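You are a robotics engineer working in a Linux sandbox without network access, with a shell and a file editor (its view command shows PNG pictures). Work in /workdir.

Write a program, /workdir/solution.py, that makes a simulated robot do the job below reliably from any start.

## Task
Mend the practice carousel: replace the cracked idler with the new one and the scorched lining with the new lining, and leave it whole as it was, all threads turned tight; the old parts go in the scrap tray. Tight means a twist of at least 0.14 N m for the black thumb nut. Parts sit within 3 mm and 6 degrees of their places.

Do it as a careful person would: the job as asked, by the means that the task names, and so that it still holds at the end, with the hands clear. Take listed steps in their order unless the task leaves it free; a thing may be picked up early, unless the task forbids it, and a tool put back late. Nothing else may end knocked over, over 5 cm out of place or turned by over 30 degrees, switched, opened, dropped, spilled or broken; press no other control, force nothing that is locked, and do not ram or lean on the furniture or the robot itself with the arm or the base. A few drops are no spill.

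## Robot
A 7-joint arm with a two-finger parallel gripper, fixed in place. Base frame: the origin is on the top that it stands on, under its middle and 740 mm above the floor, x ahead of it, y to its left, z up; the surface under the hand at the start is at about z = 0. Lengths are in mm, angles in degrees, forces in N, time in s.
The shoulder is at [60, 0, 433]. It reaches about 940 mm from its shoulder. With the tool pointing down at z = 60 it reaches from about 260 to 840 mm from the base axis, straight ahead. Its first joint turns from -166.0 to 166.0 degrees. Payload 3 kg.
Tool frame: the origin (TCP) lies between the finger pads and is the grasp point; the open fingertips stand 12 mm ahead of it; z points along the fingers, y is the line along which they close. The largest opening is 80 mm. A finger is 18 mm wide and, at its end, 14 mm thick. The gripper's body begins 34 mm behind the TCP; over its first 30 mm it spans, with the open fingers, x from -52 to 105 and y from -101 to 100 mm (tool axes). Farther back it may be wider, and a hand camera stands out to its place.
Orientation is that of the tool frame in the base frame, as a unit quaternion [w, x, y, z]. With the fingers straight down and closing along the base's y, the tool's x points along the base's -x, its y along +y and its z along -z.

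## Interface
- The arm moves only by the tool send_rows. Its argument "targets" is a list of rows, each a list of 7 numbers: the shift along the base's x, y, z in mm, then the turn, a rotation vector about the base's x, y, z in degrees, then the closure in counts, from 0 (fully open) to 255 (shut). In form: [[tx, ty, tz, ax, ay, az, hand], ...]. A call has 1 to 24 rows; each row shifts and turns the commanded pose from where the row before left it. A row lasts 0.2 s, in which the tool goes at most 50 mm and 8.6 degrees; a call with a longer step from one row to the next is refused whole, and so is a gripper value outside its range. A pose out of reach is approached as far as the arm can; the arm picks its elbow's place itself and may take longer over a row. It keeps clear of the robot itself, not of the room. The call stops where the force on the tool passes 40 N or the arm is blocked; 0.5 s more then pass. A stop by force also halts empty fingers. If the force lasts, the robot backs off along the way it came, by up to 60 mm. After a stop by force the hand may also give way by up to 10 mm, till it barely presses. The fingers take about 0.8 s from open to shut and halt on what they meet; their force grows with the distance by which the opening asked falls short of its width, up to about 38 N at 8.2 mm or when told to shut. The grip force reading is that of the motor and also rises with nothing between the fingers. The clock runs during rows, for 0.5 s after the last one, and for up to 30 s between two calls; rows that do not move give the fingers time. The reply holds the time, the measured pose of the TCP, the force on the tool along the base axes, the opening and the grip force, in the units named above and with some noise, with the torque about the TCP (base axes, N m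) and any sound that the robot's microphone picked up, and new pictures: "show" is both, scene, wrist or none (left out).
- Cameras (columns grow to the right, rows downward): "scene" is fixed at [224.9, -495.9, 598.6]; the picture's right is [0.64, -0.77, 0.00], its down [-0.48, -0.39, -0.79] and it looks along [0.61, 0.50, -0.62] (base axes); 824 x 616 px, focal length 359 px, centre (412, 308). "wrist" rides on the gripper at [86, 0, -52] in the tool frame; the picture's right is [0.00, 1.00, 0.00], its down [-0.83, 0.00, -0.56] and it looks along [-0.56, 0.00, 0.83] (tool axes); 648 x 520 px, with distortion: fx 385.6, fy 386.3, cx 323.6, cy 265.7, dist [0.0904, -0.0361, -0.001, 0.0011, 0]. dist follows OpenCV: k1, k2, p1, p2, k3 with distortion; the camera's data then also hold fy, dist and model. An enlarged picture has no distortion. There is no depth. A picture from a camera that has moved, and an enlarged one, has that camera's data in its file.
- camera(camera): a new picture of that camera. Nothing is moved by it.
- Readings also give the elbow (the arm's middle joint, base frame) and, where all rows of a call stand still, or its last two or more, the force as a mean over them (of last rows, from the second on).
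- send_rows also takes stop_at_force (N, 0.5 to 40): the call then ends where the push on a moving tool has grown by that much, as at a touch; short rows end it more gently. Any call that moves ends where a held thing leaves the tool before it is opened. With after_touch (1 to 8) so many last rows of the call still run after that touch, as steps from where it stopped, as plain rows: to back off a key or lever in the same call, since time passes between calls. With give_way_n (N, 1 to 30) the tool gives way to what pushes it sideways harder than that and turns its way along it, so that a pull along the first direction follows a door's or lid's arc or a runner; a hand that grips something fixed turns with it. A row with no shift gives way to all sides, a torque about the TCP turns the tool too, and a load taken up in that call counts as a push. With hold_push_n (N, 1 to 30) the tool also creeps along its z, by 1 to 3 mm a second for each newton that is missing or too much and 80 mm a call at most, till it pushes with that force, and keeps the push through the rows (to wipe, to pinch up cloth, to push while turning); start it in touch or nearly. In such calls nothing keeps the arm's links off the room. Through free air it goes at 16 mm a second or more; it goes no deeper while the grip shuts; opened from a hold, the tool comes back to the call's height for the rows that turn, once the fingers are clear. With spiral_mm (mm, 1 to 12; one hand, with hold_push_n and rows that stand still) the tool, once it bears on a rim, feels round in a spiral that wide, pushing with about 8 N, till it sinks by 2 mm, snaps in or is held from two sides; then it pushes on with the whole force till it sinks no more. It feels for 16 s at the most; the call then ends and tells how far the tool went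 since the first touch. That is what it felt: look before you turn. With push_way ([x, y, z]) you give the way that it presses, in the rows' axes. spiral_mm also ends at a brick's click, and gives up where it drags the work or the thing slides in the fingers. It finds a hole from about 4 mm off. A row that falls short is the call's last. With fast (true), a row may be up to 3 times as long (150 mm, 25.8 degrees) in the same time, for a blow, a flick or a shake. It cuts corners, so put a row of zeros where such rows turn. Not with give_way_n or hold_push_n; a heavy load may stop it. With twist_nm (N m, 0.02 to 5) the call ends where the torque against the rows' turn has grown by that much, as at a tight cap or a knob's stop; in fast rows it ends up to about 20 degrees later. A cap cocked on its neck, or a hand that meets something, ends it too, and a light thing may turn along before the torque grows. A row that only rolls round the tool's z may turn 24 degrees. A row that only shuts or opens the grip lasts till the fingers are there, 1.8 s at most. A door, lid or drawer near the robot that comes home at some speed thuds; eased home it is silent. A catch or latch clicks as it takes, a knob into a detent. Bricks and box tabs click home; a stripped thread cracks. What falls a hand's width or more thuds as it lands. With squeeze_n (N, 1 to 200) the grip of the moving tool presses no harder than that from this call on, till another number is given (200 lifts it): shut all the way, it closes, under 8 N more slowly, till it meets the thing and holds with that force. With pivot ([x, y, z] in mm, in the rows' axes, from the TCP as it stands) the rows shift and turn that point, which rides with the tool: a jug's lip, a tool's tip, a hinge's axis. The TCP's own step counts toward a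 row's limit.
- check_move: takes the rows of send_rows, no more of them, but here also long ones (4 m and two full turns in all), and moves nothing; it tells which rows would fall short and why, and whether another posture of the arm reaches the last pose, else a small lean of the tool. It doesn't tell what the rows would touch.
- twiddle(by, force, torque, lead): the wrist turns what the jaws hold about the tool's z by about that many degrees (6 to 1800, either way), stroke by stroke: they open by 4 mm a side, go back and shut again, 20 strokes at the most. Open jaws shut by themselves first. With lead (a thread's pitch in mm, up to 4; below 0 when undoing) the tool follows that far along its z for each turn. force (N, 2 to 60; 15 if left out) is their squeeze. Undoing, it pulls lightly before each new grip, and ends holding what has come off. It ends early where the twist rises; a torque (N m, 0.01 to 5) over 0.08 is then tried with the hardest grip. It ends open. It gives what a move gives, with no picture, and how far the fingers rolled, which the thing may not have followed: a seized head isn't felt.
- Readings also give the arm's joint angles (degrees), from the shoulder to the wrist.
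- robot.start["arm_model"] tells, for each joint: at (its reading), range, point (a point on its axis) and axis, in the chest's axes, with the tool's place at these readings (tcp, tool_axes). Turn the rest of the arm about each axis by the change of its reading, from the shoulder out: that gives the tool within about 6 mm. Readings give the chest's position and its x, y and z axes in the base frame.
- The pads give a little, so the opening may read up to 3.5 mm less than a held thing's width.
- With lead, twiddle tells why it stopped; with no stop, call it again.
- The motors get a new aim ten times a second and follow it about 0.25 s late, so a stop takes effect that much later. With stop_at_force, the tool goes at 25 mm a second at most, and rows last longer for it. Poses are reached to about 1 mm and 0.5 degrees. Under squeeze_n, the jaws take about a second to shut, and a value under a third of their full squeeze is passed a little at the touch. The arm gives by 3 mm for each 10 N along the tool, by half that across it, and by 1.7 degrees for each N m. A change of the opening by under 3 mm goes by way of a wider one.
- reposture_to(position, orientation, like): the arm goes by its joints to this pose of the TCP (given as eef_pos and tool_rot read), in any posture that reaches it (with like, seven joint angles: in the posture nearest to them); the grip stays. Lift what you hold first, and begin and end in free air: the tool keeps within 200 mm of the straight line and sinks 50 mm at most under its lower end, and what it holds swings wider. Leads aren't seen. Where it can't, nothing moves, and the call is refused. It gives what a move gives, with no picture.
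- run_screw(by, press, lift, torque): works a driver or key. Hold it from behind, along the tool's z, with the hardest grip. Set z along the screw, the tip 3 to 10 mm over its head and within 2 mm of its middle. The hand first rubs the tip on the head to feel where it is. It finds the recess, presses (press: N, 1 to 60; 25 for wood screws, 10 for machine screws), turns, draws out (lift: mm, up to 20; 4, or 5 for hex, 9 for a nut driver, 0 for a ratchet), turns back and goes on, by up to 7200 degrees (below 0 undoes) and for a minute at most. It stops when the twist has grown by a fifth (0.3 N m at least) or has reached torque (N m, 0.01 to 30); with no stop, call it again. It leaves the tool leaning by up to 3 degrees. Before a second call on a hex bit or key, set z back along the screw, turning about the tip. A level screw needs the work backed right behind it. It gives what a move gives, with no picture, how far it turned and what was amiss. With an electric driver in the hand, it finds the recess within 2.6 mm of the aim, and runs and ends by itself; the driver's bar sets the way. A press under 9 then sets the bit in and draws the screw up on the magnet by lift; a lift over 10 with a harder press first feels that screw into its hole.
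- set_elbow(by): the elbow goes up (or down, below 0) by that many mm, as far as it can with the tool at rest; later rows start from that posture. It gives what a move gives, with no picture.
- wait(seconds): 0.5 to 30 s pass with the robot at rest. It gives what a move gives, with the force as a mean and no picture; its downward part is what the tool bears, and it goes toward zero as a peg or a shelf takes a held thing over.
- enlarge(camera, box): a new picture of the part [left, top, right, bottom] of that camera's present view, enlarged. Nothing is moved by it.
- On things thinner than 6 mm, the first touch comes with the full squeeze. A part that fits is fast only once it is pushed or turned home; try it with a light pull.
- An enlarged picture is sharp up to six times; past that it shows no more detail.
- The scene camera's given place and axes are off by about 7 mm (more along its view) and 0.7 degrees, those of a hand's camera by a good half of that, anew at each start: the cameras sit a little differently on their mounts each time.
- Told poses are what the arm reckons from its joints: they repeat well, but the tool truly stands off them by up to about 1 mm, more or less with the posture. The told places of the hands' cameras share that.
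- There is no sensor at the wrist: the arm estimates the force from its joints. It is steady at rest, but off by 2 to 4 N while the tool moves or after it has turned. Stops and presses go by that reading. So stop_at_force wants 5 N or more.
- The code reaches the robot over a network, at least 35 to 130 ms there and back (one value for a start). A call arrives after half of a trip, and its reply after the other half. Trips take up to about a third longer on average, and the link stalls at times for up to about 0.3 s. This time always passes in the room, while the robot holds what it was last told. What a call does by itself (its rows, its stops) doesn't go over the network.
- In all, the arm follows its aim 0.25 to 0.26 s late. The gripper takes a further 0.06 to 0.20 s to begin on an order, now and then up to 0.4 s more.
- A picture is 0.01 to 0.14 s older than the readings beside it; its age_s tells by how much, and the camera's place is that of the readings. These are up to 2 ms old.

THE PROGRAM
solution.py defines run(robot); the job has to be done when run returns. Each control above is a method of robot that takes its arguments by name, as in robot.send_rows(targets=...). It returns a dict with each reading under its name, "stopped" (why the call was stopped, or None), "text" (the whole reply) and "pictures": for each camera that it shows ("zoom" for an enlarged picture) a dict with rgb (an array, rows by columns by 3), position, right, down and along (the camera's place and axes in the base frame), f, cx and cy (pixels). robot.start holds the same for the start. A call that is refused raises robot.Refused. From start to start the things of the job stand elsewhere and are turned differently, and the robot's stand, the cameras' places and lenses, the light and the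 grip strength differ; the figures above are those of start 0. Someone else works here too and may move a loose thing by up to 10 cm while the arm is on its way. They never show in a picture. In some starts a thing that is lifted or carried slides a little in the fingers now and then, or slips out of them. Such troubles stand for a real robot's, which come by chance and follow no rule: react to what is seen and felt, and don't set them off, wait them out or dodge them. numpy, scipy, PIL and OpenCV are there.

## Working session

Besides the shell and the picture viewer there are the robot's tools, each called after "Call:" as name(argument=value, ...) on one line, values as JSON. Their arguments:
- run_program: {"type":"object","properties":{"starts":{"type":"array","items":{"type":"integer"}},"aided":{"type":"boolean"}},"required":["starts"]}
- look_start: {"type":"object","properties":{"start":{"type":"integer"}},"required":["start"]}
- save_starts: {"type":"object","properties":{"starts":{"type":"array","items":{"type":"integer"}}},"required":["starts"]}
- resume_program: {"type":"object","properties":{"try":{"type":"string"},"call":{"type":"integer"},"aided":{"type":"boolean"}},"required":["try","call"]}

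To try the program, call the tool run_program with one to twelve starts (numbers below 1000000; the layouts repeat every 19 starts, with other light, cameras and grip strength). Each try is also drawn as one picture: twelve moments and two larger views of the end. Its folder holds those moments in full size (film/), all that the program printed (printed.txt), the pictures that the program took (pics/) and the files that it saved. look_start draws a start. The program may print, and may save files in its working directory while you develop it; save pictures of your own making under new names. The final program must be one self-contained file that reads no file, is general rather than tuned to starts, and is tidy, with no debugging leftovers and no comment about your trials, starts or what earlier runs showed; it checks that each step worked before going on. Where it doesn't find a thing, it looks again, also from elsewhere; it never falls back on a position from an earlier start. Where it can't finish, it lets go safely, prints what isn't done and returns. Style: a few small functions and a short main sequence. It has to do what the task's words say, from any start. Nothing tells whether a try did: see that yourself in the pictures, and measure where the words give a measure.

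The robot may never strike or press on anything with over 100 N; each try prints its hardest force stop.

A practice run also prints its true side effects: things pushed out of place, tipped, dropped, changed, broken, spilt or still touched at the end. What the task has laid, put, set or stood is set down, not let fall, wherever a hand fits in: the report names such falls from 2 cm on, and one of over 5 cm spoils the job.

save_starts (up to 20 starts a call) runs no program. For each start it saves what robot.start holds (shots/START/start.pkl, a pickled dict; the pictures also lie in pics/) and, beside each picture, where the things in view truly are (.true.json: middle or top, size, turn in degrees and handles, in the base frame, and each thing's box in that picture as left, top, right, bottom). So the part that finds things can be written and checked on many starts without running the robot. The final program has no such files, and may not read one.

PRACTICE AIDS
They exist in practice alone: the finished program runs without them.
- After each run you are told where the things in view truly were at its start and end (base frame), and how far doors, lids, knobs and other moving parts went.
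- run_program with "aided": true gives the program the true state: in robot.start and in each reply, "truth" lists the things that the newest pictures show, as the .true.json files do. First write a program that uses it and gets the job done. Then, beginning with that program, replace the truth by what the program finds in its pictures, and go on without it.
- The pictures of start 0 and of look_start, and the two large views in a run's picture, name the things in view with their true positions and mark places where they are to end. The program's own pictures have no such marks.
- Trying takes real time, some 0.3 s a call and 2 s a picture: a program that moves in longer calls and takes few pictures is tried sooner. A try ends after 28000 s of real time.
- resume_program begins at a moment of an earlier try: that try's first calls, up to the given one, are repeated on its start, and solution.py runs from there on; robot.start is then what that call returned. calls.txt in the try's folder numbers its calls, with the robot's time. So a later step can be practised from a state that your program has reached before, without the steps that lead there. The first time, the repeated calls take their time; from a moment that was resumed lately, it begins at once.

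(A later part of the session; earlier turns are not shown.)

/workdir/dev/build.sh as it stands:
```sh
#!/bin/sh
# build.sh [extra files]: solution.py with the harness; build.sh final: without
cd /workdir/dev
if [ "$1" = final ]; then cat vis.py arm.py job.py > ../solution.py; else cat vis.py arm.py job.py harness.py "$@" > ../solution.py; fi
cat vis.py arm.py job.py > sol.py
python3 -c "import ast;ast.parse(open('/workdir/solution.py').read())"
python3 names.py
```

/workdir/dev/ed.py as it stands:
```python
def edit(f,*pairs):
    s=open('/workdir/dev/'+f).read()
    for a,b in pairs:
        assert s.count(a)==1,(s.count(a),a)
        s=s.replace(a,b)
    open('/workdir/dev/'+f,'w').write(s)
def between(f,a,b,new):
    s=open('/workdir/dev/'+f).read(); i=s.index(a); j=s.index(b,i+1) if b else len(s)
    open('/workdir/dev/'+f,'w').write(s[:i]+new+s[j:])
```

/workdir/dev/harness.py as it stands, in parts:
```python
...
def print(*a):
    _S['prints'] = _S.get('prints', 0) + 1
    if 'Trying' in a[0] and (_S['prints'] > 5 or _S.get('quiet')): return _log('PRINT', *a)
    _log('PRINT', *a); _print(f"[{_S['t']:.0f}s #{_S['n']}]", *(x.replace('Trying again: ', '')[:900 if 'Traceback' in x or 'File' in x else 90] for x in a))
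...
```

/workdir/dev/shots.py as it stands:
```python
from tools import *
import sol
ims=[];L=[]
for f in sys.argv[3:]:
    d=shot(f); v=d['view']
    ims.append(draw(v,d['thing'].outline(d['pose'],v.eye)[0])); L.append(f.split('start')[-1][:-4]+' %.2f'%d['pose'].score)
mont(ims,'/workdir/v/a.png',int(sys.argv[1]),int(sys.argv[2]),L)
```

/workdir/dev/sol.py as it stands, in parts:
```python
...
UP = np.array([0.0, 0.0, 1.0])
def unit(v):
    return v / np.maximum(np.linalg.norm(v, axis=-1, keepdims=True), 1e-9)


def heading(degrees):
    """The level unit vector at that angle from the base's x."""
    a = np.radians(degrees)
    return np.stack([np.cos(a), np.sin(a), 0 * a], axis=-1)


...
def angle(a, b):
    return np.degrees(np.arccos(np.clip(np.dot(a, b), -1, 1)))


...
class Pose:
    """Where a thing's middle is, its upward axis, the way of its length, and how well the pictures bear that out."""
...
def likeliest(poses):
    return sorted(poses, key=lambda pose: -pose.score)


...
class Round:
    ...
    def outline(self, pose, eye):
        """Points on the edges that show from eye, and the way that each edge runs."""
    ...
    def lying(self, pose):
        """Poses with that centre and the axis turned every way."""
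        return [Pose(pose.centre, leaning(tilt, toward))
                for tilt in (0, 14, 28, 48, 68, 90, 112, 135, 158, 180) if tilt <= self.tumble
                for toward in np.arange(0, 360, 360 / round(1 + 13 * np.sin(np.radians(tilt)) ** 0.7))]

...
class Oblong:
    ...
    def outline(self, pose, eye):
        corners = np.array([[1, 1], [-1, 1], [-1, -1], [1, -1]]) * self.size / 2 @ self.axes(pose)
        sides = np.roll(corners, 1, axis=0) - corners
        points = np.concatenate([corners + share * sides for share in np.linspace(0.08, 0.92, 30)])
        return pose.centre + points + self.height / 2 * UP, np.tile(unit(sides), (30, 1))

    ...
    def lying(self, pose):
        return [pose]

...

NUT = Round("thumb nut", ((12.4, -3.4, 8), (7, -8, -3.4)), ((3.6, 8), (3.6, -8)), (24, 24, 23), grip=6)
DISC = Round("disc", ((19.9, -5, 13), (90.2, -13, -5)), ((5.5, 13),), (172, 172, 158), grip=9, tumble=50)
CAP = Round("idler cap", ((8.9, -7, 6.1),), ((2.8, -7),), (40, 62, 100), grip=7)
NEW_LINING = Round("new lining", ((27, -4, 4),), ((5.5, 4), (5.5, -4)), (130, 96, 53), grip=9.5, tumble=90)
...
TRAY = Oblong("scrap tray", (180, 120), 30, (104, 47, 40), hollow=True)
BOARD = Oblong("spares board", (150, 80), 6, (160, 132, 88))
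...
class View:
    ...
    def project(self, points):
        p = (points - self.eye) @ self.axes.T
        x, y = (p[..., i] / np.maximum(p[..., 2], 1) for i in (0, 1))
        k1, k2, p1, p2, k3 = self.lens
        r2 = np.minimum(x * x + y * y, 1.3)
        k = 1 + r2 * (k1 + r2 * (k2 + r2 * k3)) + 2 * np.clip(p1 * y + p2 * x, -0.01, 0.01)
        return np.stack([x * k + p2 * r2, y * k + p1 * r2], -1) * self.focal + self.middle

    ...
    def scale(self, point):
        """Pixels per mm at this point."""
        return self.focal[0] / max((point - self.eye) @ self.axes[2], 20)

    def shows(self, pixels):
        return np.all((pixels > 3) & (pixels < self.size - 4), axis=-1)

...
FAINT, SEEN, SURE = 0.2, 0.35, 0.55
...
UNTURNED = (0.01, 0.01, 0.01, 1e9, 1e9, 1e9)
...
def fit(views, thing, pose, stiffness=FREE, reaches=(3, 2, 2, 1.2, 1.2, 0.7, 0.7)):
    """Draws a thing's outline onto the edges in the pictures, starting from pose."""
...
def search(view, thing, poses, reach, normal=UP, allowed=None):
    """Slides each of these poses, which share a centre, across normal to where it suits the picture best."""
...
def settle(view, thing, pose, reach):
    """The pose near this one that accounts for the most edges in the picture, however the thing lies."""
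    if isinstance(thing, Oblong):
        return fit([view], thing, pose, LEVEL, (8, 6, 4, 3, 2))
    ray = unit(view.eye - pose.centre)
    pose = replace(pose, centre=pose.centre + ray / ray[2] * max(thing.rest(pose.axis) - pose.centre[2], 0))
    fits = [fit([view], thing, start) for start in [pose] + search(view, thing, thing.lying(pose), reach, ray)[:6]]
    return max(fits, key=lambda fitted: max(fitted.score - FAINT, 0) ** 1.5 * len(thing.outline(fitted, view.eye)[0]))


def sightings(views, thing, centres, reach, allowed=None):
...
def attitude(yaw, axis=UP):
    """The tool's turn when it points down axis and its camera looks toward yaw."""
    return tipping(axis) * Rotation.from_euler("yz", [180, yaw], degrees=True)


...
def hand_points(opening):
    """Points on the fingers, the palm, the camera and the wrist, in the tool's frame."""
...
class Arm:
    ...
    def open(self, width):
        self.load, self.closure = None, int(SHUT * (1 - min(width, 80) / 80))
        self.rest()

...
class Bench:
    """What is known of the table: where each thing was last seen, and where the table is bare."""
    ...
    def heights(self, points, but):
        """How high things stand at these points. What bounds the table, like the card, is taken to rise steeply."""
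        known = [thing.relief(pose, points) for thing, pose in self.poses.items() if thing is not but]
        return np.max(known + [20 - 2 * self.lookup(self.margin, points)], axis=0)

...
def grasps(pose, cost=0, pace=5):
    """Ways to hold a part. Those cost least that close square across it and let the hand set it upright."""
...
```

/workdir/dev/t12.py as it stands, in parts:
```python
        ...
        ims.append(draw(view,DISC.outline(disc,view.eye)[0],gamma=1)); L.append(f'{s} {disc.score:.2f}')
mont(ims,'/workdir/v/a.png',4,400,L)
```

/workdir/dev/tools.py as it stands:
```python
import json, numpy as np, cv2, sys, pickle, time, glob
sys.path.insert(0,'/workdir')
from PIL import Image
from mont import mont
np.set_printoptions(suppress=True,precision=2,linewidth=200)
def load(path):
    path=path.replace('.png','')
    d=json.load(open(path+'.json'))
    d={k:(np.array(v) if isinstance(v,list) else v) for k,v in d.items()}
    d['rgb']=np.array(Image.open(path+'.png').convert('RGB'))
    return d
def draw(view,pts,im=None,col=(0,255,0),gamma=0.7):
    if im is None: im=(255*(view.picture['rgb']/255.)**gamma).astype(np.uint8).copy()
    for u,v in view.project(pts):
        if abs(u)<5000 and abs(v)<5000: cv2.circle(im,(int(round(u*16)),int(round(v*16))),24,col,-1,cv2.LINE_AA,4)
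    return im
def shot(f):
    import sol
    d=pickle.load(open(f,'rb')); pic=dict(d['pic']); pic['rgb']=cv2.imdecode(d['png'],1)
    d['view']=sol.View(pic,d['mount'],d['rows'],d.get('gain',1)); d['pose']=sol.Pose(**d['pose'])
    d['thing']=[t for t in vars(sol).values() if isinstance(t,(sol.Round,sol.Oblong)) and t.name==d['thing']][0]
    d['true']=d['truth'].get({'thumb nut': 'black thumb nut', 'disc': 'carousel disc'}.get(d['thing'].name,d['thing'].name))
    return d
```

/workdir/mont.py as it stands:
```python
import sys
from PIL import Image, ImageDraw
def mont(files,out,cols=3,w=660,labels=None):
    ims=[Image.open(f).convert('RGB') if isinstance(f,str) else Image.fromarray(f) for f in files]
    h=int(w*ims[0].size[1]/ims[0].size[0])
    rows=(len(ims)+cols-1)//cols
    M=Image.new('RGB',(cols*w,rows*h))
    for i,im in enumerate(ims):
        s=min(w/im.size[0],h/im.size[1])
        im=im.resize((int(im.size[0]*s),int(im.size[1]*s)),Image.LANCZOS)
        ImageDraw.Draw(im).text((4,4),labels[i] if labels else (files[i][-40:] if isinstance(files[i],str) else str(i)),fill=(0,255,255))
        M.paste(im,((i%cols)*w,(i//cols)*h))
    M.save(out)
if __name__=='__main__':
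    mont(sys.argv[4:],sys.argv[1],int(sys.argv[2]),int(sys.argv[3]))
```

```bash
cd /workdir/runs && for r in */; do r=${r%/}; if [ -f $r/log.txt ]; then n=$(grep -c 'slipped out' $r/log.txt); i=$(grep -c INJECT $r/log.txt); g=$(grep -c ' grip ' $r/log.txt); echo -n "$r:g$g,s$((n-i)) "; fi; done; echo; for r in 01* 02[0-3]*; do [ -f $r/log.txt ] && grep -B2 -A3 'slipped out' $r/log.txt | sed "s/^/$r /; s/  */ /g" | cut -c1-170; done | head -60
```

```text
015_start1:g1,s0 015_start10:g1,s0 015_start6:g0,s0 016_start1:g0,s0 016_start10:g12,s0 016_start6:g9,s0 017_start0:g0,s0 017_start1:g0,s0 017_start11:g11,s0 017_start2:g12,s1 017_start3:g0,s0 017_start4:g12,s0 017_start5:g0,s0 017_start7:g11,s0 017_start8:g12,s0 017_start9:g0,s0 018_start0:g1,s0 018_start1:g1,s0 018_start12:g1,s0 018_start13:g1,s0 018_start14:g1,s0 018_start15:g0,s0 018_start16:g1,s0 018_start17:g1,s0 018_start18:g1,s0 018_start3:g1,s0 018_start5:g1,s0 018_start9:g1,s0 021_start15:g11,s0 022_start0:g18,s0 022_start1:g8,s1 022_start12:g3,s0 022_start13:g11,s0 022_start14:g11,s0 022_start16:g12,s0 022_start17:g12,s0 022_start18:g11,s0 022_start27:g10,s0 022_start3:g12,s0 022_start5:g12,s1 022_start9:g18,s0 023_start0:g11,s0 023_start1:g11,s0 024_start12:g9,s0 024_start21:g5,s0 024_start27:g5,s0 024_start28:g1,s0 024_start32:g23,s0 024_start38:g13,s0 024_start44:g18,s1 024_start51:g16,s1 024_start54:g12,s0 024_start9:g8,s0 
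017_start2 332.8 #91 roomiest disc [712.9 -99.9 13.0] -9 0 0.0s
017_start2 339.2 #94 send_rows [713.5 -99.6 51.3] w 0.0 F [-0.4, 2.2, -1.1] stopped in row 7: the held thing left the tool; the commanded pose is now the measured one []
017_start2 339.2 #94 PRINT Trying again: the disc slipped out of the fingers.
017_start2 344.7 #98 inspect disc [712.9 -99.9 13.0] -> [713.4 -99.3 12.9] tilt 0.2 sc 0.88 | err [ 0.4 -0.3 -0.1] ttilt 0 0.3s
017_start2 355.7 #107 inspect scorched lining [500.9 180.1 69.0] -> [502.0 182.5 67.6] tilt 0.4 sc 0.70 | err [ 2.0 2.5 -1.4] ttilt 0 6.5s
017_start2 369.9 #117 straddle scorched lining [500.6 180.2 70.0] tilt 0.0 sc 0.57 | err [0.6 0.2 1.0] ttilt 0 tcp [500.3 180.1 78.6]
022_start1 775.5 #351 roomiest idler cap [373.4 -53.9 7.0] -10 55 0.0 0.0s
022_start1 783.6 #354 send_rows [380.7 -56.0 53.8] w 0.0 F [0.1, -0.6, 0.3] stopped in row 21: the held thing left the tool; the commanded pose is now the measured one []
022_start1 783.6 #354 PRINT Trying again: the idler cap slipped out of the fingers.
022_start1 797.9 #364 inspect idler cap [380.7 -56.0 7.0] -> [506.0 -14.6 7.6] tilt 0.9 sc 0.95 | err [1.0 0.4 0.6] ttilt 180 4.2s
022_start1 797.9 #364 roomiest idler cap [506.0 -14.6 7.6] -22 0 0.4 0.0s
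022_start1 817.5 #376 straddle idler cap [505.8 -14.8 7.8] tilt 0.0 sc 0.95 | err [0.8 0.2 0.8] ttilt 180 tcp [506.0 -14.6 15.0]
022_start5 539.6 #233 grip new idler [804.8 141.0 14.6] 35.1 38.2 [12.0 77.0 -2.0 58.0 3.0 42.0 24.0]
022_start5 542.9 #235 send_rows [805.5 141.4 118.6] w 0.0 F [0.6, 1.0, -0.6] stopped in row 8: the held thing left the tool; the commanded pose is now the measured one []
022_start5 542.9 #235 PRINT Trying again: the new idler slipped out of the fingers.
022_start5 548.3 #243 inspect new idler [805.5 141.4 7.0] -> [806.1 150.0 6.8] tilt 0.2 sc 0.94 | err [ 0.1 1.0 -0.2] ttilt 0 1.0s
022_start5 548.3 #243 roomiest new idler [806.1 150.0 6.8] -19 3 3.6 0.0s
022_start5 565.2 #255 straddle new idler [805.6 149.8 7.3] tilt 0.0 sc 0.91 | err [-0.4 0.8 0.3] ttilt 0 tcp [805.1 149.6 15.0]
```

View /workdir/runs/024_start21/film.png

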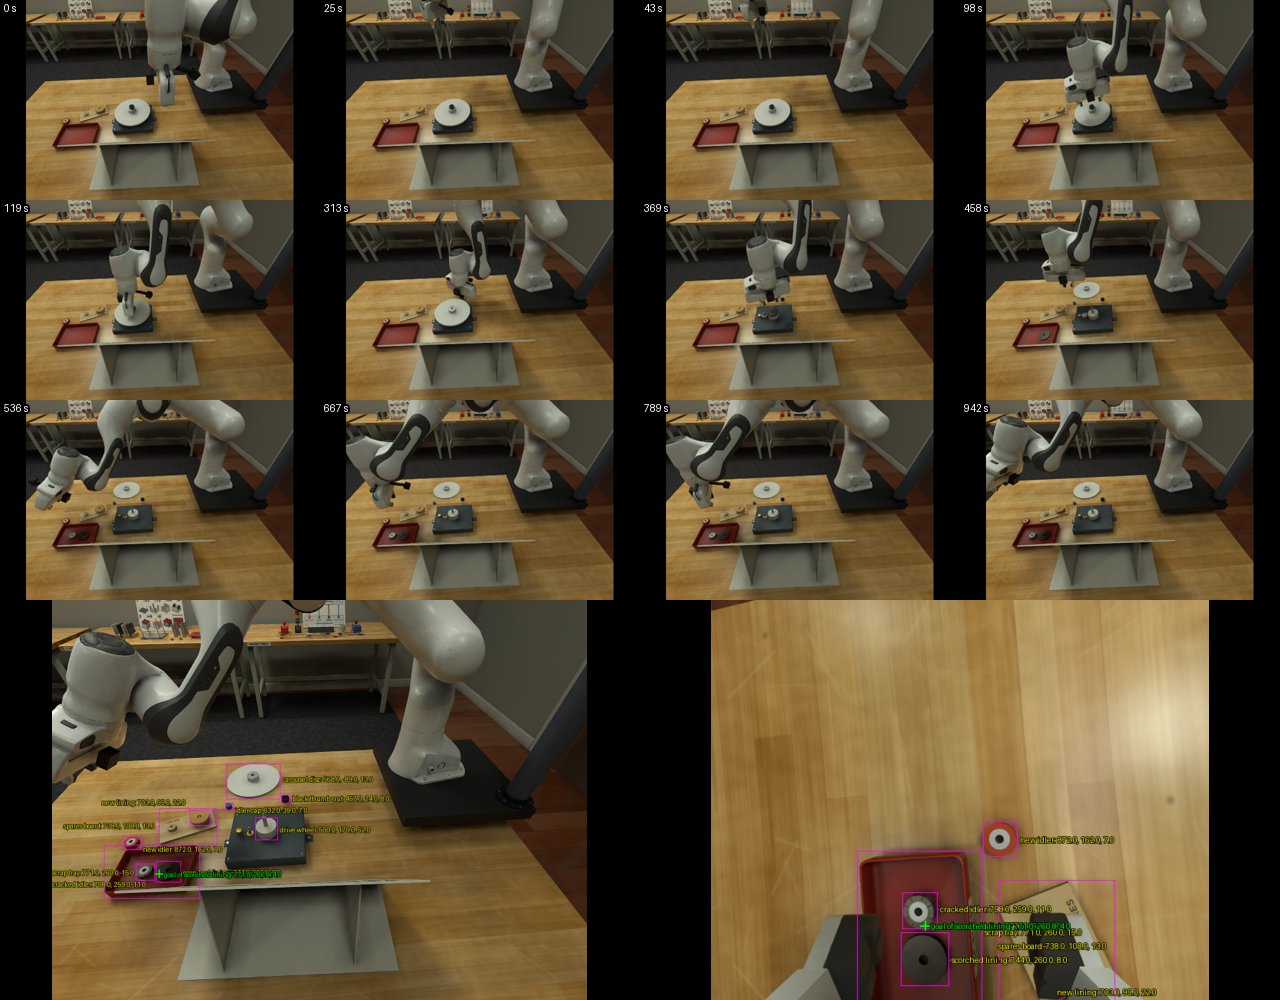

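```bash
cd /workdir/dev && cat > t20.py <<'E'
from tools import *
from sol import *
class A: pass
b=Bench(A()); o,m=pickle.load(open('../runs/024_start21/margin.bin','rb')); b.places=o[None,None]; b.margin=m.astype(np.float32)
b.poses={TRAY:Pose(np.array([771,260,15.])),BOARD:Pose(np.array([741,107,3.]),way=heading(20)),NEW_LINING:Pose(np.array([714,83,-3.]))}
p=Pose(np.array([873,162,7.]))
hand=hand_points(48)
for g in grasps(p):
    pts=g.centre+8*g.axis+attitude(g.yaw,g.axis).apply(hand); d=b.heights(pts,None)-pts[:,2]
    if g.cost<90: print(round(g.yaw),round(g.cost,1),round(2*np.exp(np.minimum(d,15)/5).sum(),1),hand[d.argmax()],d.max().round(1),pts[:,2].min().round(1))
E
python3 t20.py; python3 - <<'E'
import json,glob
for s in range(19):
    for f in glob.glob(f'/workdir/shots/{s}/**/*scene.true.json',recursive=True):
        T={t['name']:t for t in (lambda j: j if isinstance(j,list) else j['things'])(json.load(open(f)))}
        import numpy as np
        r=lambda n:(T[n]['centre'],round(np.hypot(T[n]['centre'][0]-60,T[n]['centre'][1])),T[n].get('tilt')) if n in T else None
        print(s,r('new idler'),r('new lining'),r('scrap tray'))
E
```

```text
-19 85.1 100.5 [ 85.  18. -45.] 18.1 -12.0
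-14 76.2 82.3 [100.  18. -45.] 28.9 -10.5
-9 66.9 65.4 [100. -18. -45.] 15.0 -9.0
-4 57.3 69.2 [100. -18. -45.] 15.6 -9.6
1 47.3 155.3 [ 9. 38. 12.] 16.0 -9.8
6 37.2 163.8 [ 9. 38. 12.] 28.5 -9.6
11 34.8 226.7 [ 9. 38. 12.] 31.5 -8.9
16 37.2 271.1 [ 9. 38. 12.] 29.0 -9.6
21 47.3 281.5 [ 0. 38. 12.] 30.1 -9.8
26 57.3 281.5 [ 0. 38. 12.] 27.6 -9.6
31 66.9 319.6 [-9. 38. 12.] 24.4 -9.0
36 76.2 279.8 [-9. 38. 12.] 30.9 -10.5
41 85.1 246.2 [-9. 38. 12.] 30.3 -12.0
161 86.8 4.9 [-23.  78. -34.] -0.3 -12.0
166 77.8 4.0 [ -9. -44. -14.] -0.9 -10.5
171 68.5 5.5 [ -9. -44. -14.] 1.3 -8.8
176 58.8 16.5 [ -9. -31.  12.] 4.8 -7.1
181 48.9 65.8 [ -9. -38.  12.] 16.0 -5.3
186 38.8 69.1 [ -9. -38.  12.] 28.5 -3.5
191 36.6 85.3 [ -9. -38.  12.] 31.5 -1.5
196 39.0 139.2 [ -9. -38.  12.] 29.0 -3.5
201 49.3 164.6 [  0. -38.  12.] 30.1 -5.3Traceback (most recent call last):
  File "<stdin>", line 7, in <module>
  File "<stdin>", line 6, in <lambda>
KeyError: 'centre'
```

```bash
cd /workdir/dev && cat > t21.py <<'E'
from tools import *
import sol
seen=set();out=[]
for f in sorted(glob.glob('../runs/02[2-4]_*/d*_*_*.pkl')):
    if 'nut' not in f and 'cap' not in f: continue
    d=shot(f); t=d['true']; v=d['view']
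    if not t or t['tilt']<20: continue
    c=np.array(t['centre'],float)
    if not v.shows(v.project(c)) or v.scale(c)<4: continue
    key=(f.split('/')[2],tuple(np.round(c/5)),'straddle' in f)
    if key in seen: continue
    seen.add(key); out.append(f); print(f[8:],t['centre'],t['tilt'],t.get('size'),round(sol.angle(d['pose'].axis,sol.UP)),round(d['pose'].score,2))
print(t)
pickle.dump(out,open('tumbled.lst','wb'))
ims=[];L=[]
for f in out:
    d=shot(f);v=d['view'];c=np.array(d['true']['centre'],float);u,w=v.project(c);h=int(19*v.scale(c))
    im=cv2.getRectSubPix(v.picture['rgb'],(2*h,2*h),(float(u),float(w)))
    ims.append(cv2.resize((255*(im/255.)**0.5).astype(np.uint8),(300,300)));L.append(f[8:].replace('start','')[:12]+' %d'%d['true']['tilt'])
mont(ims[:30],'/workdir/v/a.png',6,240,L)
E
python3 t21.py
```

```text
022_start1/d029_364_inspect_idler_cap.pkl [505.0, -15.0, 7.0] 180 [18.0, 18.0, 14.0] 1 0.95
022_start1/d030_376_straddle_idler_cap.pkl [505.0, -15.0, 7.0] 180 [18.0, 18.0, 14.0] 0 0.95
022_start1/d031_384_held_idler_cap.pkl [446.0, 130.0, 138.0] 180 [18.0, 18.0, 14.0] 179 0.72
022_start27/d029_314_inspect_idler_cap.pkl [158.0, 366.0, 9.0] 88 [18.0, 18.0, 14.0] 87 0.86
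022_start27/d030_326_straddle_idler_cap.pkl [158.0, 366.0, 9.0] 88 [18.0, 18.0, 14.0] 87 0.74
022_start27/d034_375_inspect_idler_cap.pkl [157.0, 370.0, 9.0] 86 [18.0, 18.0, 14.0] 21 0.62
024_start12/d005_101_inspect_thumb_nut.pkl [438.0, -20.0, 8.0] 180 [24.0, 24.0, 16.0] 17 0.61
024_start12/d031_338_inspect_idler_cap.pkl [430.0, 17.0, 9.0] 86 [18.0, 18.0, 14.0] 86 0.7
024_start12/d033_366_straddle_idler_cap.pkl [430.0, 17.0, 9.0] 86 [18.0, 18.0, 14.0] 86 0.86
024_start12/d034_374_inspect_idler_cap.pkl [429.0, 20.0, 9.0] 90 [18.0, 18.0, 14.0] 91 0.78
024_start12/d035_385_straddle_idler_cap.pkl [429.0, 20.0, 9.0] 90 [18.0, 18.0, 14.0] 90 0.88
024_start27/d005_97_inspect_thumb_nut.pkl [474.0, 79.0, 8.0] 180 [24.0, 24.0, 16.0] 16 0.62
024_start32/d018_205_inspect_idler_cap.pkl [521.0, 83.0, 7.0] 180 [18.0, 18.0, 14.0] 1 0.94
024_start32/d034_355_straddle_idler_cap.pkl [521.0, 83.0, 7.0] 180 [18.0, 18.0, 14.0] 0 0.95
024_start32/d035_364_inspect_idler_cap.pkl [512.0, 115.0, 43.0] 180 [18.0, 18.0, 14.0] 7 0.8
024_start32/d036_376_straddle_idler_cap.pkl [512.0, 115.0, 43.0] 180 [18.0, 18.0, 14.0] 0 0.93
024_start32/d037_385_held_idler_cap.pkl [495.0, 180.0, 140.0] 180 [18.0, 18.0, 14.0] 0 0.36
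024_start32/d038_409_inspect_idler_cap.pkl [613.0, 136.0, 7.0] 180 [18.0, 18.0, 14.0] 1 0.96
024_start32/d039_418_straddle_idler_cap.pkl [613.0, 136.0, 7.0] 180 [18.0, 18.0, 14.0] 0 0.94
024_start44/d023_258_inspect_idler_cap.pkl [394.0, -115.0, 9.0] 88 [18.0, 18.0, 14.0] 37 0.55
024_start44/d042_445_straddle_idler_cap.pkl [394.0, -115.0, 9.0] 88 [18.0, 18.0, 14.0] 88 0.6
024_start51/d036_368_inspect_idler_cap.pkl [406.0, 346.0, 7.0] 180 [18.0, 18.0, 14.0] 1 0.94
024_start51/d044_508_straddle_idler_cap.pkl [406.0, 346.0, 7.0] 180 [18.0, 18.0, 14.0] 0 0.93
024_start51/d045_516_held_idler_cap.pkl [493.0, 180.0, 133.0] 179 [18.0, 18.0, 14.0] 0 0.4
024_start51/d046_541_inspect_idler_cap.pkl [614.0, 136.0, 7.0] 180 [18.0, 18.0, 14.0] 1 0.94
024_start51/d047_549_straddle_idler_cap.pkl [614.0, 136.0, 7.0] 180 [18.0, 18.0, 14.0] 0 0.93
024_start51/d048_557_held_idler_cap.pkl [495.0, 181.0, 141.0] 180 [18.0, 18.0, 14.0] 0 0.37
{'name': 'idler cap', 'centre': [426.0, 140.0, 7.0], 'size': [18.0, 18.0, 14.0], 'yaw': 8.0, 'tilt': 0, 'foot_top_z': [0.0, 14.0]}
```

View /workdir/v/a.png

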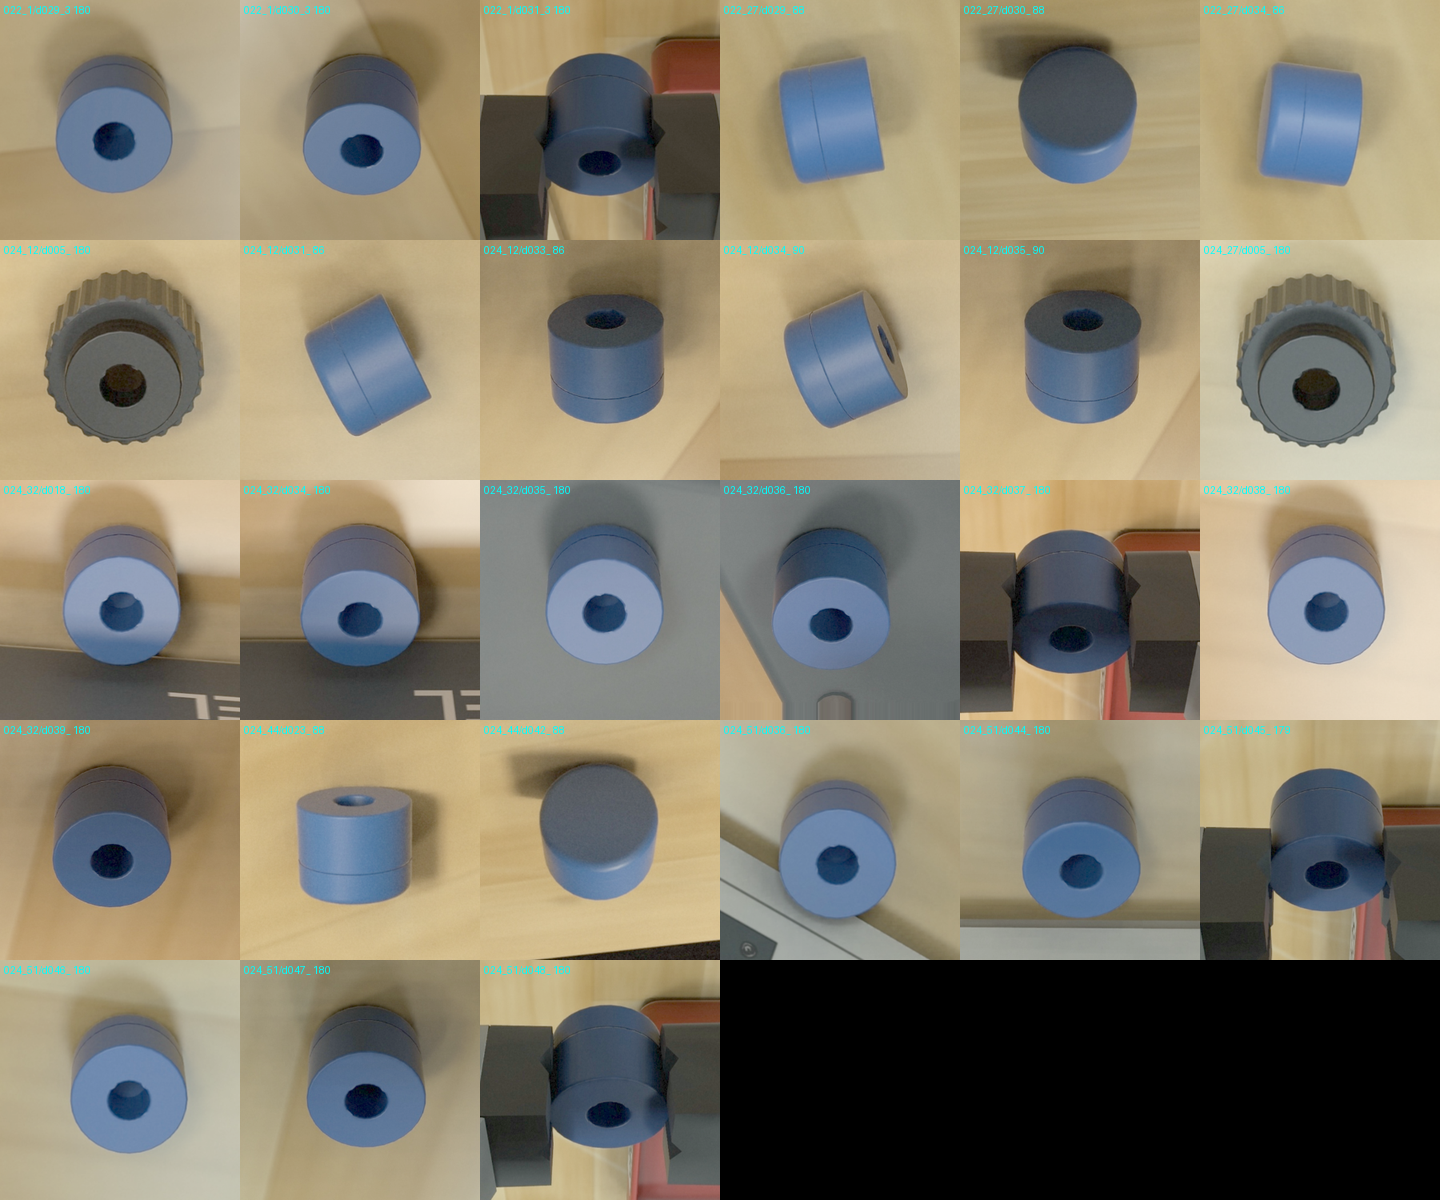

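```bash
cd /workdir/dev && cat > t22.py <<'E'
from tools import *
from sol import *
F=pickle.load(open('tumbled.lst','rb'))
D=[shot(f) for f in F if 'held' not in f]
inv=lambda n:[d for d in D if d['thing'].name==n and d['true']['tilt']>170]
def sc(part,ds,ax=-UP):
    r=[]
    for d in ds:
        c=np.array(d['true']['centre'],float)
        p=likeliest(fit([d['view']],part,Pose(c+o,ax),UNTURNED) for o in [np.zeros(3),*(1.5*heading(np.arange(0,360,90.)))])[0]
        r.append((p.score,p.centre[2]-c[2]))
    return np.mean(r,0)
for r in (2.8,3.1,3.25,3.4):
    print('hole',r,sc(replace(CAP,rings=((r,-7),)),inv('idler cap')))
for foot,top,R in ((-7,6.1,8.9),(-6.8,6.1,8.9),(-6.8,6.4,8.9),(-6.8,5.8,8.9),(-6.8,6.1,9)):
    print(foot,top,R,sc(replace(CAP,drums=((R,foot,top),),rings=((3.25,-7),)),inv('idler cap')))
for R in (11.8,12.1,12.4):
  for r in (8.4,8.7):
    for z in (-3.4,-2.6,-1.8):
        print('collar',R,r,z,sc(replace(NUT,drums=((R,z,8),(r,-8,z)),rings=((3.5,8),(3.5,-8))),inv('thumb nut')))
E
python3 t22.py; python3 shots.py 5 288 ../runs/024_start12/d00[12]*nut.pkl $(ls ../runs/023_start1/d*nut.pkl | tail -6) ../runs/024_start44/d00[34]*nut.pkl
```

```text
hole 2.8 [ 0.77 -0.11]
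hole 3.1 [ 0.83 -0.  ]
hole 3.25 [ 0.84 -0.07]
hole 3.4 [ 0.84 -0.34]
-7 6.1 8.9 [ 0.84 -0.07]
-6.8 6.1 8.9 [0.84 0.3 ]
-6.8 6.4 8.9 [0.82 0.09]
-6.8 5.8 8.9 [0.84 0.72]
-6.8 6.1 9 [ 0.84 -1.12]
collar 11.8 8.4 -3.4 [0.75 7.74]
collar 11.8 8.4 -2.6 [0.74 7.08]
collar 11.8 8.4 -1.8 [0.66 7.49]
collar 11.8 8.7 -3.4 [0.66 5.43]
collar 11.8 8.7 -2.6 [0.65 4.96]
collar 11.8 8.7 -1.8 [0.66 5.72]
collar 12.1 8.4 -3.4 [0.79 6.48]
collar 12.1 8.4 -2.6 [0.76 6.37]
collar 12.1 8.4 -1.8 [0.74 5.08]
collar 12.1 8.7 -3.4 [0.72 4.23]
collar 12.1 8.7 -2.6 [0.71 4.44]
collar 12.1 8.7 -1.8 [0.64 4.6 ]
collar 12.4 8.4 -3.4 [0.71 1.75]
collar 12.4 8.4 -2.6 [0.75 3.96]
collar 12.4 8.4 -1.8 [0.75 3.15]
collar 12.4 8.7 -3.4 [0.77 1.12]
collar 12.4 8.7 -2.6 [0.73 0.92]
collar 12.4 8.7 -1.8 [0.64 2.19]
```

View /workdir/v/a.png

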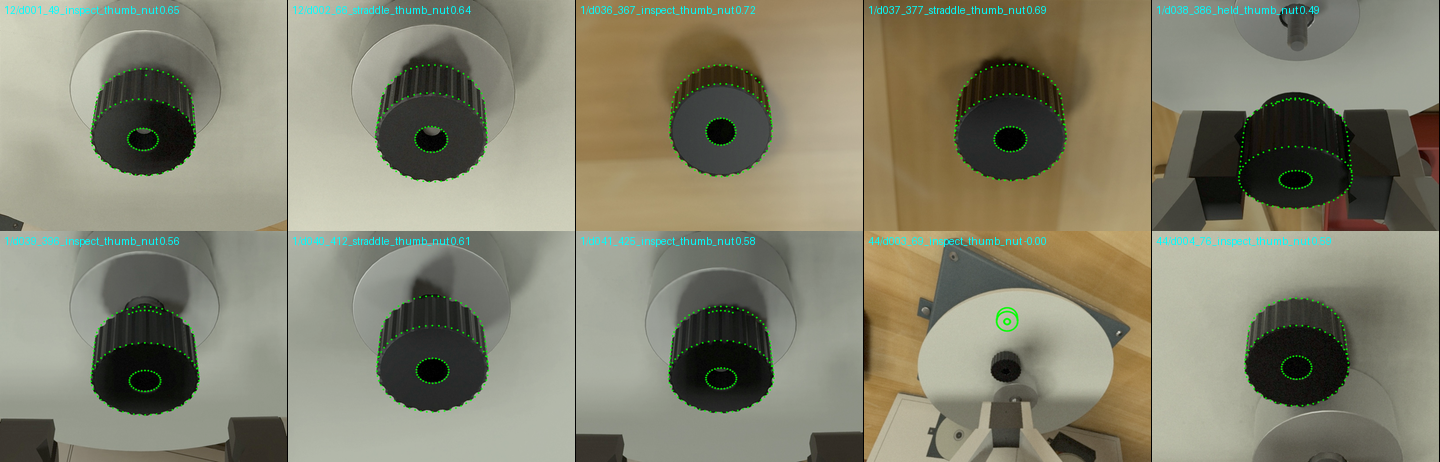

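```bash
cd /workdir/dev && cp sol.py sol_old.py && python3 - <<'E'
from ed import *
edit('vis.py',
('((12.4, -3.4, 8), (7, -8, -3.4))','((12.4, -3.4, 8), (8.8, -8, -3.4))'),
('((2.8, -7),)','((3.25, -7),)'),
('''    fits = [fit([view], thing, start) for start in [pose] + search(view, thing, thing.lying(pose), reach, ray)[:6]]
''','''    fits = [fit([view], thing, start) for start in [pose] + search(view, thing, thing.lying(pose), reach, ray)[:6]]
    if thing.tumble > 90:
        fits += [fit([view], thing, replace(fitted, axis=-fitted.axis)) for fitted in likeliest(fits)[:2]]
'''))
E
./build.sh; cat > t23.py <<'E'
from tools import *
import sol,importlib
from multiprocessing import Pool
M=importlib.import_module(sys.argv[1]); cv2.setNumThreads(1)
def one(f):
    d=shot(f); t=d['true']; v=d['view']
    if not t or d['thing'].span>50: return
    c=np.array(t['centre'],float)
    if v.scale(c)<3.5 or np.any(abs(v.project(c)-v.size/2)>v.size/4): return
    part=[x for x in vars(M).values() if isinstance(x,M.Round) and x.name==d['thing'].name][0]
    rng=np.random.default_rng(len(f)+int(c[0]))
    p=M.settle(v,part,M.Pose(c+rng.normal(0,1.5,3)),5)
    tilt=M.angle(p.axis,M.UP); tt=t['tilt']
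    if part.tumble<=90: tilt=min(tilt,180-tilt); tt=min(tt,180-tt)
    return f,part.name,p.centre-c,tilt,tt,p.score
F=[f for f in sorted(glob.glob('../runs/02[1-9]_*/d*_inspect_*.pkl')+glob.glob('../runs/03*/d*_inspect_*.pkl')) if any(k in f for k in sys.argv[2:])]+[f for f in pickle.load(open('tumbled.lst','rb')) if 'straddle' in f]
with Pool(2) as P: R=[r for r in P.map(one,F) if r]
for n in set(r[1] for r in R):
    X=[r for r in R if r[1]==n]; E=np.array([r[2] for r in X]); S=np.array([r[5] for r in X]); T=np.array([abs(r[3]-r[4]) for r in X])
    print(n,len(X),'err',np.median(E,0),'z5/95',np.percentile(E[:,2],[5,95]),'tilt',np.percentile(T,[50,90]),'score',np.percentile(S,[0,10,50]))
for r in R:
    if abs(r[3]-r[4])>8 or np.linalg.norm(r[2])>6: print(r[0][8:],r[2],round(r[3]),r[4],round(r[5],2))
E
export OMP_NUM_THREADS=1; time python3 t23.py sol_old nut cap; python3 t23.py sol nut cap
```

```text
unused: [] long: [] lines 997
thumb nut 106 err [ 0.   -0.13  0.02] z5/95 [-2.31  0.64] tilt [1.   4.56] score [0.54 0.59 0.66]
idler cap 132 err [-0.4   0.88 -0.71] z5/95 [-3.32  2.17] tilt [  4.48 179.19] score [0.45 0.62 0.94]
022_start1/d029_364_inspect_idler_cap.pkl [1.01 0.4  0.72] 1 180 0.94
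022_start27/d034_375_inspect_idler_cap.pkl [ -9.62   5.63 -22.56] 18 86 0.57
022_start27/d035_392_inspect_idler_cap.pkl [ -5.57   2.73 -15.72] 19 86 0.56
022_start27/d036_404_inspect_idler_cap.pkl [ 0.05  3.16 -0.97] 33 86 0.47
022_start27/d037_416_inspect_idler_cap.pkl [-0.52  2.36 -1.72] 29 86 0.49
022_start27/d038_429_inspect_idler_cap.pkl [ -6.71   3.39 -15.67] 52 86 0.49
022_start27/d039_441_inspect_idler_cap.pkl [ -5.72   2.78 -17.19] 21 86 0.54
022_start27/d040_454_inspect_idler_cap.pkl [ 0.01  0.57 -2.22] 7 86 0.5
022_start27/d041_467_inspect_idler_cap.pkl [-1.01  1.76 -1.65] 25 86 0.48
022_start27/d042_479_inspect_idler_cap.pkl [ -5.31   2.67 -16.9 ] 18 86 0.55
022_start27/d043_491_inspect_idler_cap.pkl [-0.41  2.72 -1.94] 30 86 0.47
022_start27/d044_502_inspect_idler_cap.pkl [-0.12  0.51 -0.74] 17 86 0.51
024_start12/d005_101_inspect_thumb_nut.pkl [-0.74  0.16 -4.24] 16 180 0.6
024_start12/d036_394_inspect_idler_cap.pkl [-2.47  2.4   4.03] 9 90 0.45
024_start12/d037_400_inspect_idler_cap.pkl [ -2.8    7.46 -13.  ] 4 90 0.51
024_start27/d005_97_inspect_thumb_nut.pkl [ 0.61  0.87 -4.54] 16 180 0.65
024_start32/d018_205_inspect_idler_cap.pkl [-0.11 -0.85  0.33] 1 180 0.93
024_start32/d033_344_inspect_idler_cap.pkl [-0.16 -1.08  0.3 ] 1 180 0.94
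024_start32/d035_364_inspect_idler_cap.pkl [-0.59 -0.69 -0.53] 1 180 0.93
024_start32/d038_409_inspect_idler_cap.pkl [-0.74 -1.22  0.84] 1 180 0.95
024_start32/d041_445_inspect_idler_cap.pkl [ 0.08 -0.62  0.97] 1 180 0.94
024_start32/d044_494_inspect_idler_cap.pkl [ 0.04 -1.14  0.91] 1 179 0.94
024_start32/d047_537_inspect_idler_cap.pkl [-0.29 -1.53  1.01] 1 180 0.94
024_start32/d050_587_inspect_idler_cap.pkl [-0.78 -1.45  0.8 ] 1 180 0.95
024_start32/d053_637_inspect_idler_cap.pkl [-0.25 -0.77  0.75] 1 180 0.95
024_start32/d056_679_inspect_idler_cap.pkl [-0.43 -0.88  0.94] 1 180 0.94
024_start32/d059_722_inspect_idler_cap.pkl [-0.63 -0.82  0.74] 1 180 0.95
024_start32/d062_764_inspect_idler_cap.pkl [-0.08 -0.84  1.18] 1 179 0.94
024_start32/d065_809_inspect_idler_cap.pkl [-0.52 -1.17  0.93] 1 180 0.94
024_start32/d068_854_inspect_idler_cap.pkl [-0.04 -1.57  1.09] 1 180 0.95
024_start32/d071_898_inspect_idler_cap.pkl [-0.07 -0.86  0.92] 1 180 0.94
024_start51/d036_368_inspect_idler_cap.pkl [-0.67  1.46  0.16] 1 180 0.93
024_start51/d037_386_inspect_idler_cap.pkl [-0.62  1.29  0.04] 1 180 0.94
024_start51/d038_402_inspect_idler_cap.pkl [-0.2   1.08  0.75] 1 180 0.94
024_start51/d039_418_inspect_idler_cap.pkl [-0.33  1.19  0.79] 1 180 0.94
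024_start51/d040_436_inspect_idler_cap.pkl [-0.28  0.97  0.87] 1 180 0.94
024_start51/d041_456_inspect_idler_cap.pkl [-0.33  1.13  0.96] 1 180 0.94
024_start51/d042_478_inspect_idler_cap.pkl [-0.54  1.01  0.59] 1 180 0.95
024_start51/d043_495_inspect_idler_cap.pkl [-0.12  0.64  1.14] 1 180 0.95
024_start51/d046_541_inspect_idler_cap.pkl [-1.41  0.3   0.82] 1 180 0.94
024_start51/d049_574_inspect_idler_cap.pkl [-1.95  0.55  1.06] 1 179 0.94
024_start51/d052_625_inspect_idler_cap.pkl [-0.84  0.99  1.19] 1 180 0.94
024_start51/d055_663_inspect_idler_cap.pkl [-1.01  1.35  0.8 ] 1 179 0.94
024_start51/d058_708_inspect_idler_cap.pkl [-1.3   1.31  0.88] 1 180 0.95
022_start1/d030_376_straddle_idler_cap.pkl [-0.25  0.52  2.03] 1 180 0.95
024_start32/d034_355_straddle_idler_cap.pkl [ 0.04 -2.24  2.15] 1 180 0.95
024_start32/d036_376_straddle_idler_cap.pkl [-1.33 -0.95  1.12] 2 180 0.92
024_start32/d039_418_straddle_idler_cap.pkl [-1.67 -1.86  2.19] 1 180 0.92
024_start51/d044_508_straddle_idler_cap.pkl [-0.13  0.18  2.05] 1 180 0.94
024_start51/d047_549_straddle_idler_cap.pkl [-2.33  0.31  2.35] 1 180 0.9
thumb nut 106 err [ 0.03 -0.17  0.03] z5/95 [-1.34  1.11] tilt [1.   2.87] score [0.58 0.62 0.66]
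idler cap 132 err [-0.4   0.86 -0.8 ] z5/95 [-7.79  2.11] tilt [ 3.54 60.63] score [0.44 0.62 0.93]
022_start27/d034_375_inspect_idler_cap.pkl [ -9.62   5.63 -22.56] 18 86 0.57
022_start27/d035_392_inspect_idler_cap.pkl [ -5.57   2.73 -15.72] 19 86 0.56
022_start27/d036_404_inspect_idler_cap.pkl [ 0.05  3.16 -0.97] 33 86 0.47
022_start27/d037_416_inspect_idler_cap.pkl [-0.52  2.36 -1.72] 29 86 0.49
022_start27/d038_429_inspect_idler_cap.pkl [ -6.71   3.39 -15.67] 52 86 0.49
022_start27/d039_441_inspect_idler_cap.pkl [ -5.72   2.78 -17.19] 21 86 0.54
022_start27/d040_454_inspect_idler_cap.pkl [ 0.01  0.57 -2.22] 7 86 0.5
022_start27/d041_467_inspect_idler_cap.pkl [-1.01  1.76 -1.65] 25 86 0.48
022_start27/d042_479_inspect_idler_cap.pkl [ -5.31   2.67 -16.9 ] 18 86 0.55
022_start27/d043_491_inspect_idler_cap.pkl [-0.41  2.72 -1.94] 30 86 0.47
022_start27/d044_502_inspect_idler_cap.pkl [-0.12  0.51 -0.74] 17 86 0.51
024_start12/d036_394_inspect_idler_cap.pkl [ -2.97  14.04 -20.51] 173 90 0.44
024_start12/d037_400_inspect_idler_cap.pkl [ -2.8    7.46 -13.  ] 4 90 0.51
022_start1/d030_376_straddle_idler_cap.pkl [-0.25  0.52  2.03] 1 180 0.95
024_start32/d034_355_straddle_idler_cap.pkl [ 0.04 -2.24  2.15] 1 180 0.95
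024_start32/d039_418_straddle_idler_cap.pkl [-1.67 -1.86  2.19] 1 180 0.92
024_start51/d044_508_straddle_idler_cap.pkl [-0.13  0.18  2.05] 1 180 0.94
024_start51/d047_549_straddle_idler_cap.pkl [-2.33  0.31  2.35] 1 180 0.9
real	1m6.093s
user	1m55.553s
sys	0m0.108s
```

```bash
cd /workdir/dev && cat > t24.py <<'E'
from tools import *
from sol import *
ims=[];L=[]
for f in ['022_start27/d034_375_inspect_idler_cap.pkl','022_start27/d037_416_inspect_idler_cap.pkl','024_start12/d036_394_inspect_idler_cap.pkl','024_start32/d034_355_straddle_idler_cap.pkl','024_start51/d044_508_straddle_idler_cap.pkl']:
    d=shot('../runs/'+f); v=d['view']; c=np.array(d['true']['centre'],float); ray=unit(v.eye-c)
    t=time.time(); S=search(v,CAP,CAP.lying(Pose(c)),5,ray); t1=time.time(); F=[fit([v],CAP,s) for s in S]; print(f,len(S),t1-t,time.time()-t1)
    key=[max(p.score-FAINT,0)**1.5*len(CAP.outline(p,v.eye)[0]) for p in F]
    for i in np.argsort(key)[::-1][:6]: print('  rank',i,round(S[i].score,2),round(angle(S[i].axis,UP)),'->',round(angle(F[i].axis,UP)),F[i].centre-c,round(F[i].score,2),round(key[i],1))
    i=max((i for i in range(len(F)) if abs(angle(F[i].axis,UP)-d['true']['tilt'])<12),key=lambda i:key[i])
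    ims.append(draw(v,CAP.outline(F[i],v.eye)[0])); L.append('%d %.2f %.1f'%(i,F[i].score,key[i]))
mont(ims,'/workdir/v/a.png',3,480,L)
E
python3 t24.py
```

```text
022_start27/d034_375_inspect_idler_cap.pkl 88 0.39127540588378906 0.8195359706878662
  rank 12 0.64 90 -> 90 [0.88 0.83 2.86] 0.8 58.2
  rank 62 0.39 112 -> 94 [0.71 0.53 2.86] 0.73 47.4
  rank 47 0.46 90 -> 95 [1.1  0.43 3.66] 0.72 46.9
  rank 48 0.46 112 -> 96 [1.01 1.09 2.89] 0.7 42.7
  rank 50 0.44 112 -> 96 [0.97 1.11 2.79] 0.7 42.7
  rank 17 0.6 90 -> 91 [1.3  1.68 2.8 ] 0.73 37.5
022_start27/d037_416_inspect_idler_cap.pkl 88 0.3360583782196045 0.807326078414917
  rank 10 0.63 90 -> 87 [-0.77  0.98 -0.62] 0.79 55.7
  rank 55 0.43 90 -> 87 [-0.77  0.98 -0.63] 0.79 55.7
  rank 76 0.31 112 -> 97 [-0.19  0.32  1.5 ] 0.69 43.1
  rank 44 0.47 112 -> 97 [-0.2   1.32  0.29] 0.7 42.9
  rank 59 0.4 112 -> 97 [-0.91  0.44 -0.23] 0.68 40.8
  rank 20 0.59 90 -> 83 [-0.03  2.15 -0.35] 0.74 37.7
024_start12/d036_394_inspect_idler_cap.pkl 88 0.3161797523498535 0.8638279438018799
  rank 18 0.48 90 -> 88 [-3.43  4.19  3.07] 0.78 54.9
  rank 38 0.39 90 -> 91 [-4.17  3.85  3.29] 0.81 45.3
  rank 48 0.37 112 -> 91 [-4.16  3.83  3.33] 0.8 45.0
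  rank 29 0.41 90 -> 91 [-4.17  3.81  3.38] 0.8 44.9
  rank 63 0.33 112 -> 91 [-3.67  3.9   3.51] 0.64 35.2
  rank 47 0.37 90 -> 90 [-3.64  2.41  6.72] 0.56 26.9
024_start32/d034_355_straddle_idler_cap.pkl 88 0.3130064010620117 0.8688359260559082
  rank 1 0.75 14 -> 1 [ 0.04 -2.24  2.15] 0.95 54.6
  rank 3 0.75 14 -> 1 [ 0.05 -2.2   2.1 ] 0.95 54.6
  rank 5 0.74 14 -> 1 [ 0.06 -2.04  1.88] 0.95 54.5
  rank 6 0.69 14 -> 1 [ 0.06 -2.05  1.89] 0.95 54.5
  rank 4 0.74 14 -> 1 [ 0.05 -1.08  0.74] 0.95 54.4
  rank 2 0.75 14 -> 1 [ 0.07 -2.07  1.93] 0.95 54.2
024_start51/d044_508_straddle_idler_cap.pkl 88 0.3261244297027588 0.8506989479064941
  rank 20 0.55 28 -> 1 [-0.14  0.19  2.04] 0.94 53.5
  rank 0 0.99 0 -> 1 [-0.13  0.18  2.05] 0.94 53.3
  rank 6 0.74 14 -> 1 [-0.13  0.18  2.06] 0.94 53.2
  rank 7 0.66 28 -> 1 [-0.13  0.17  2.06] 0.94 53.1
  rank 4 0.77 14 -> 1 [-0.13  0.17  2.06] 0.94 53.1
  rank 3 0.8 14 -> 1 [-0.13  0.17  2.07] 0.94 53.1
```

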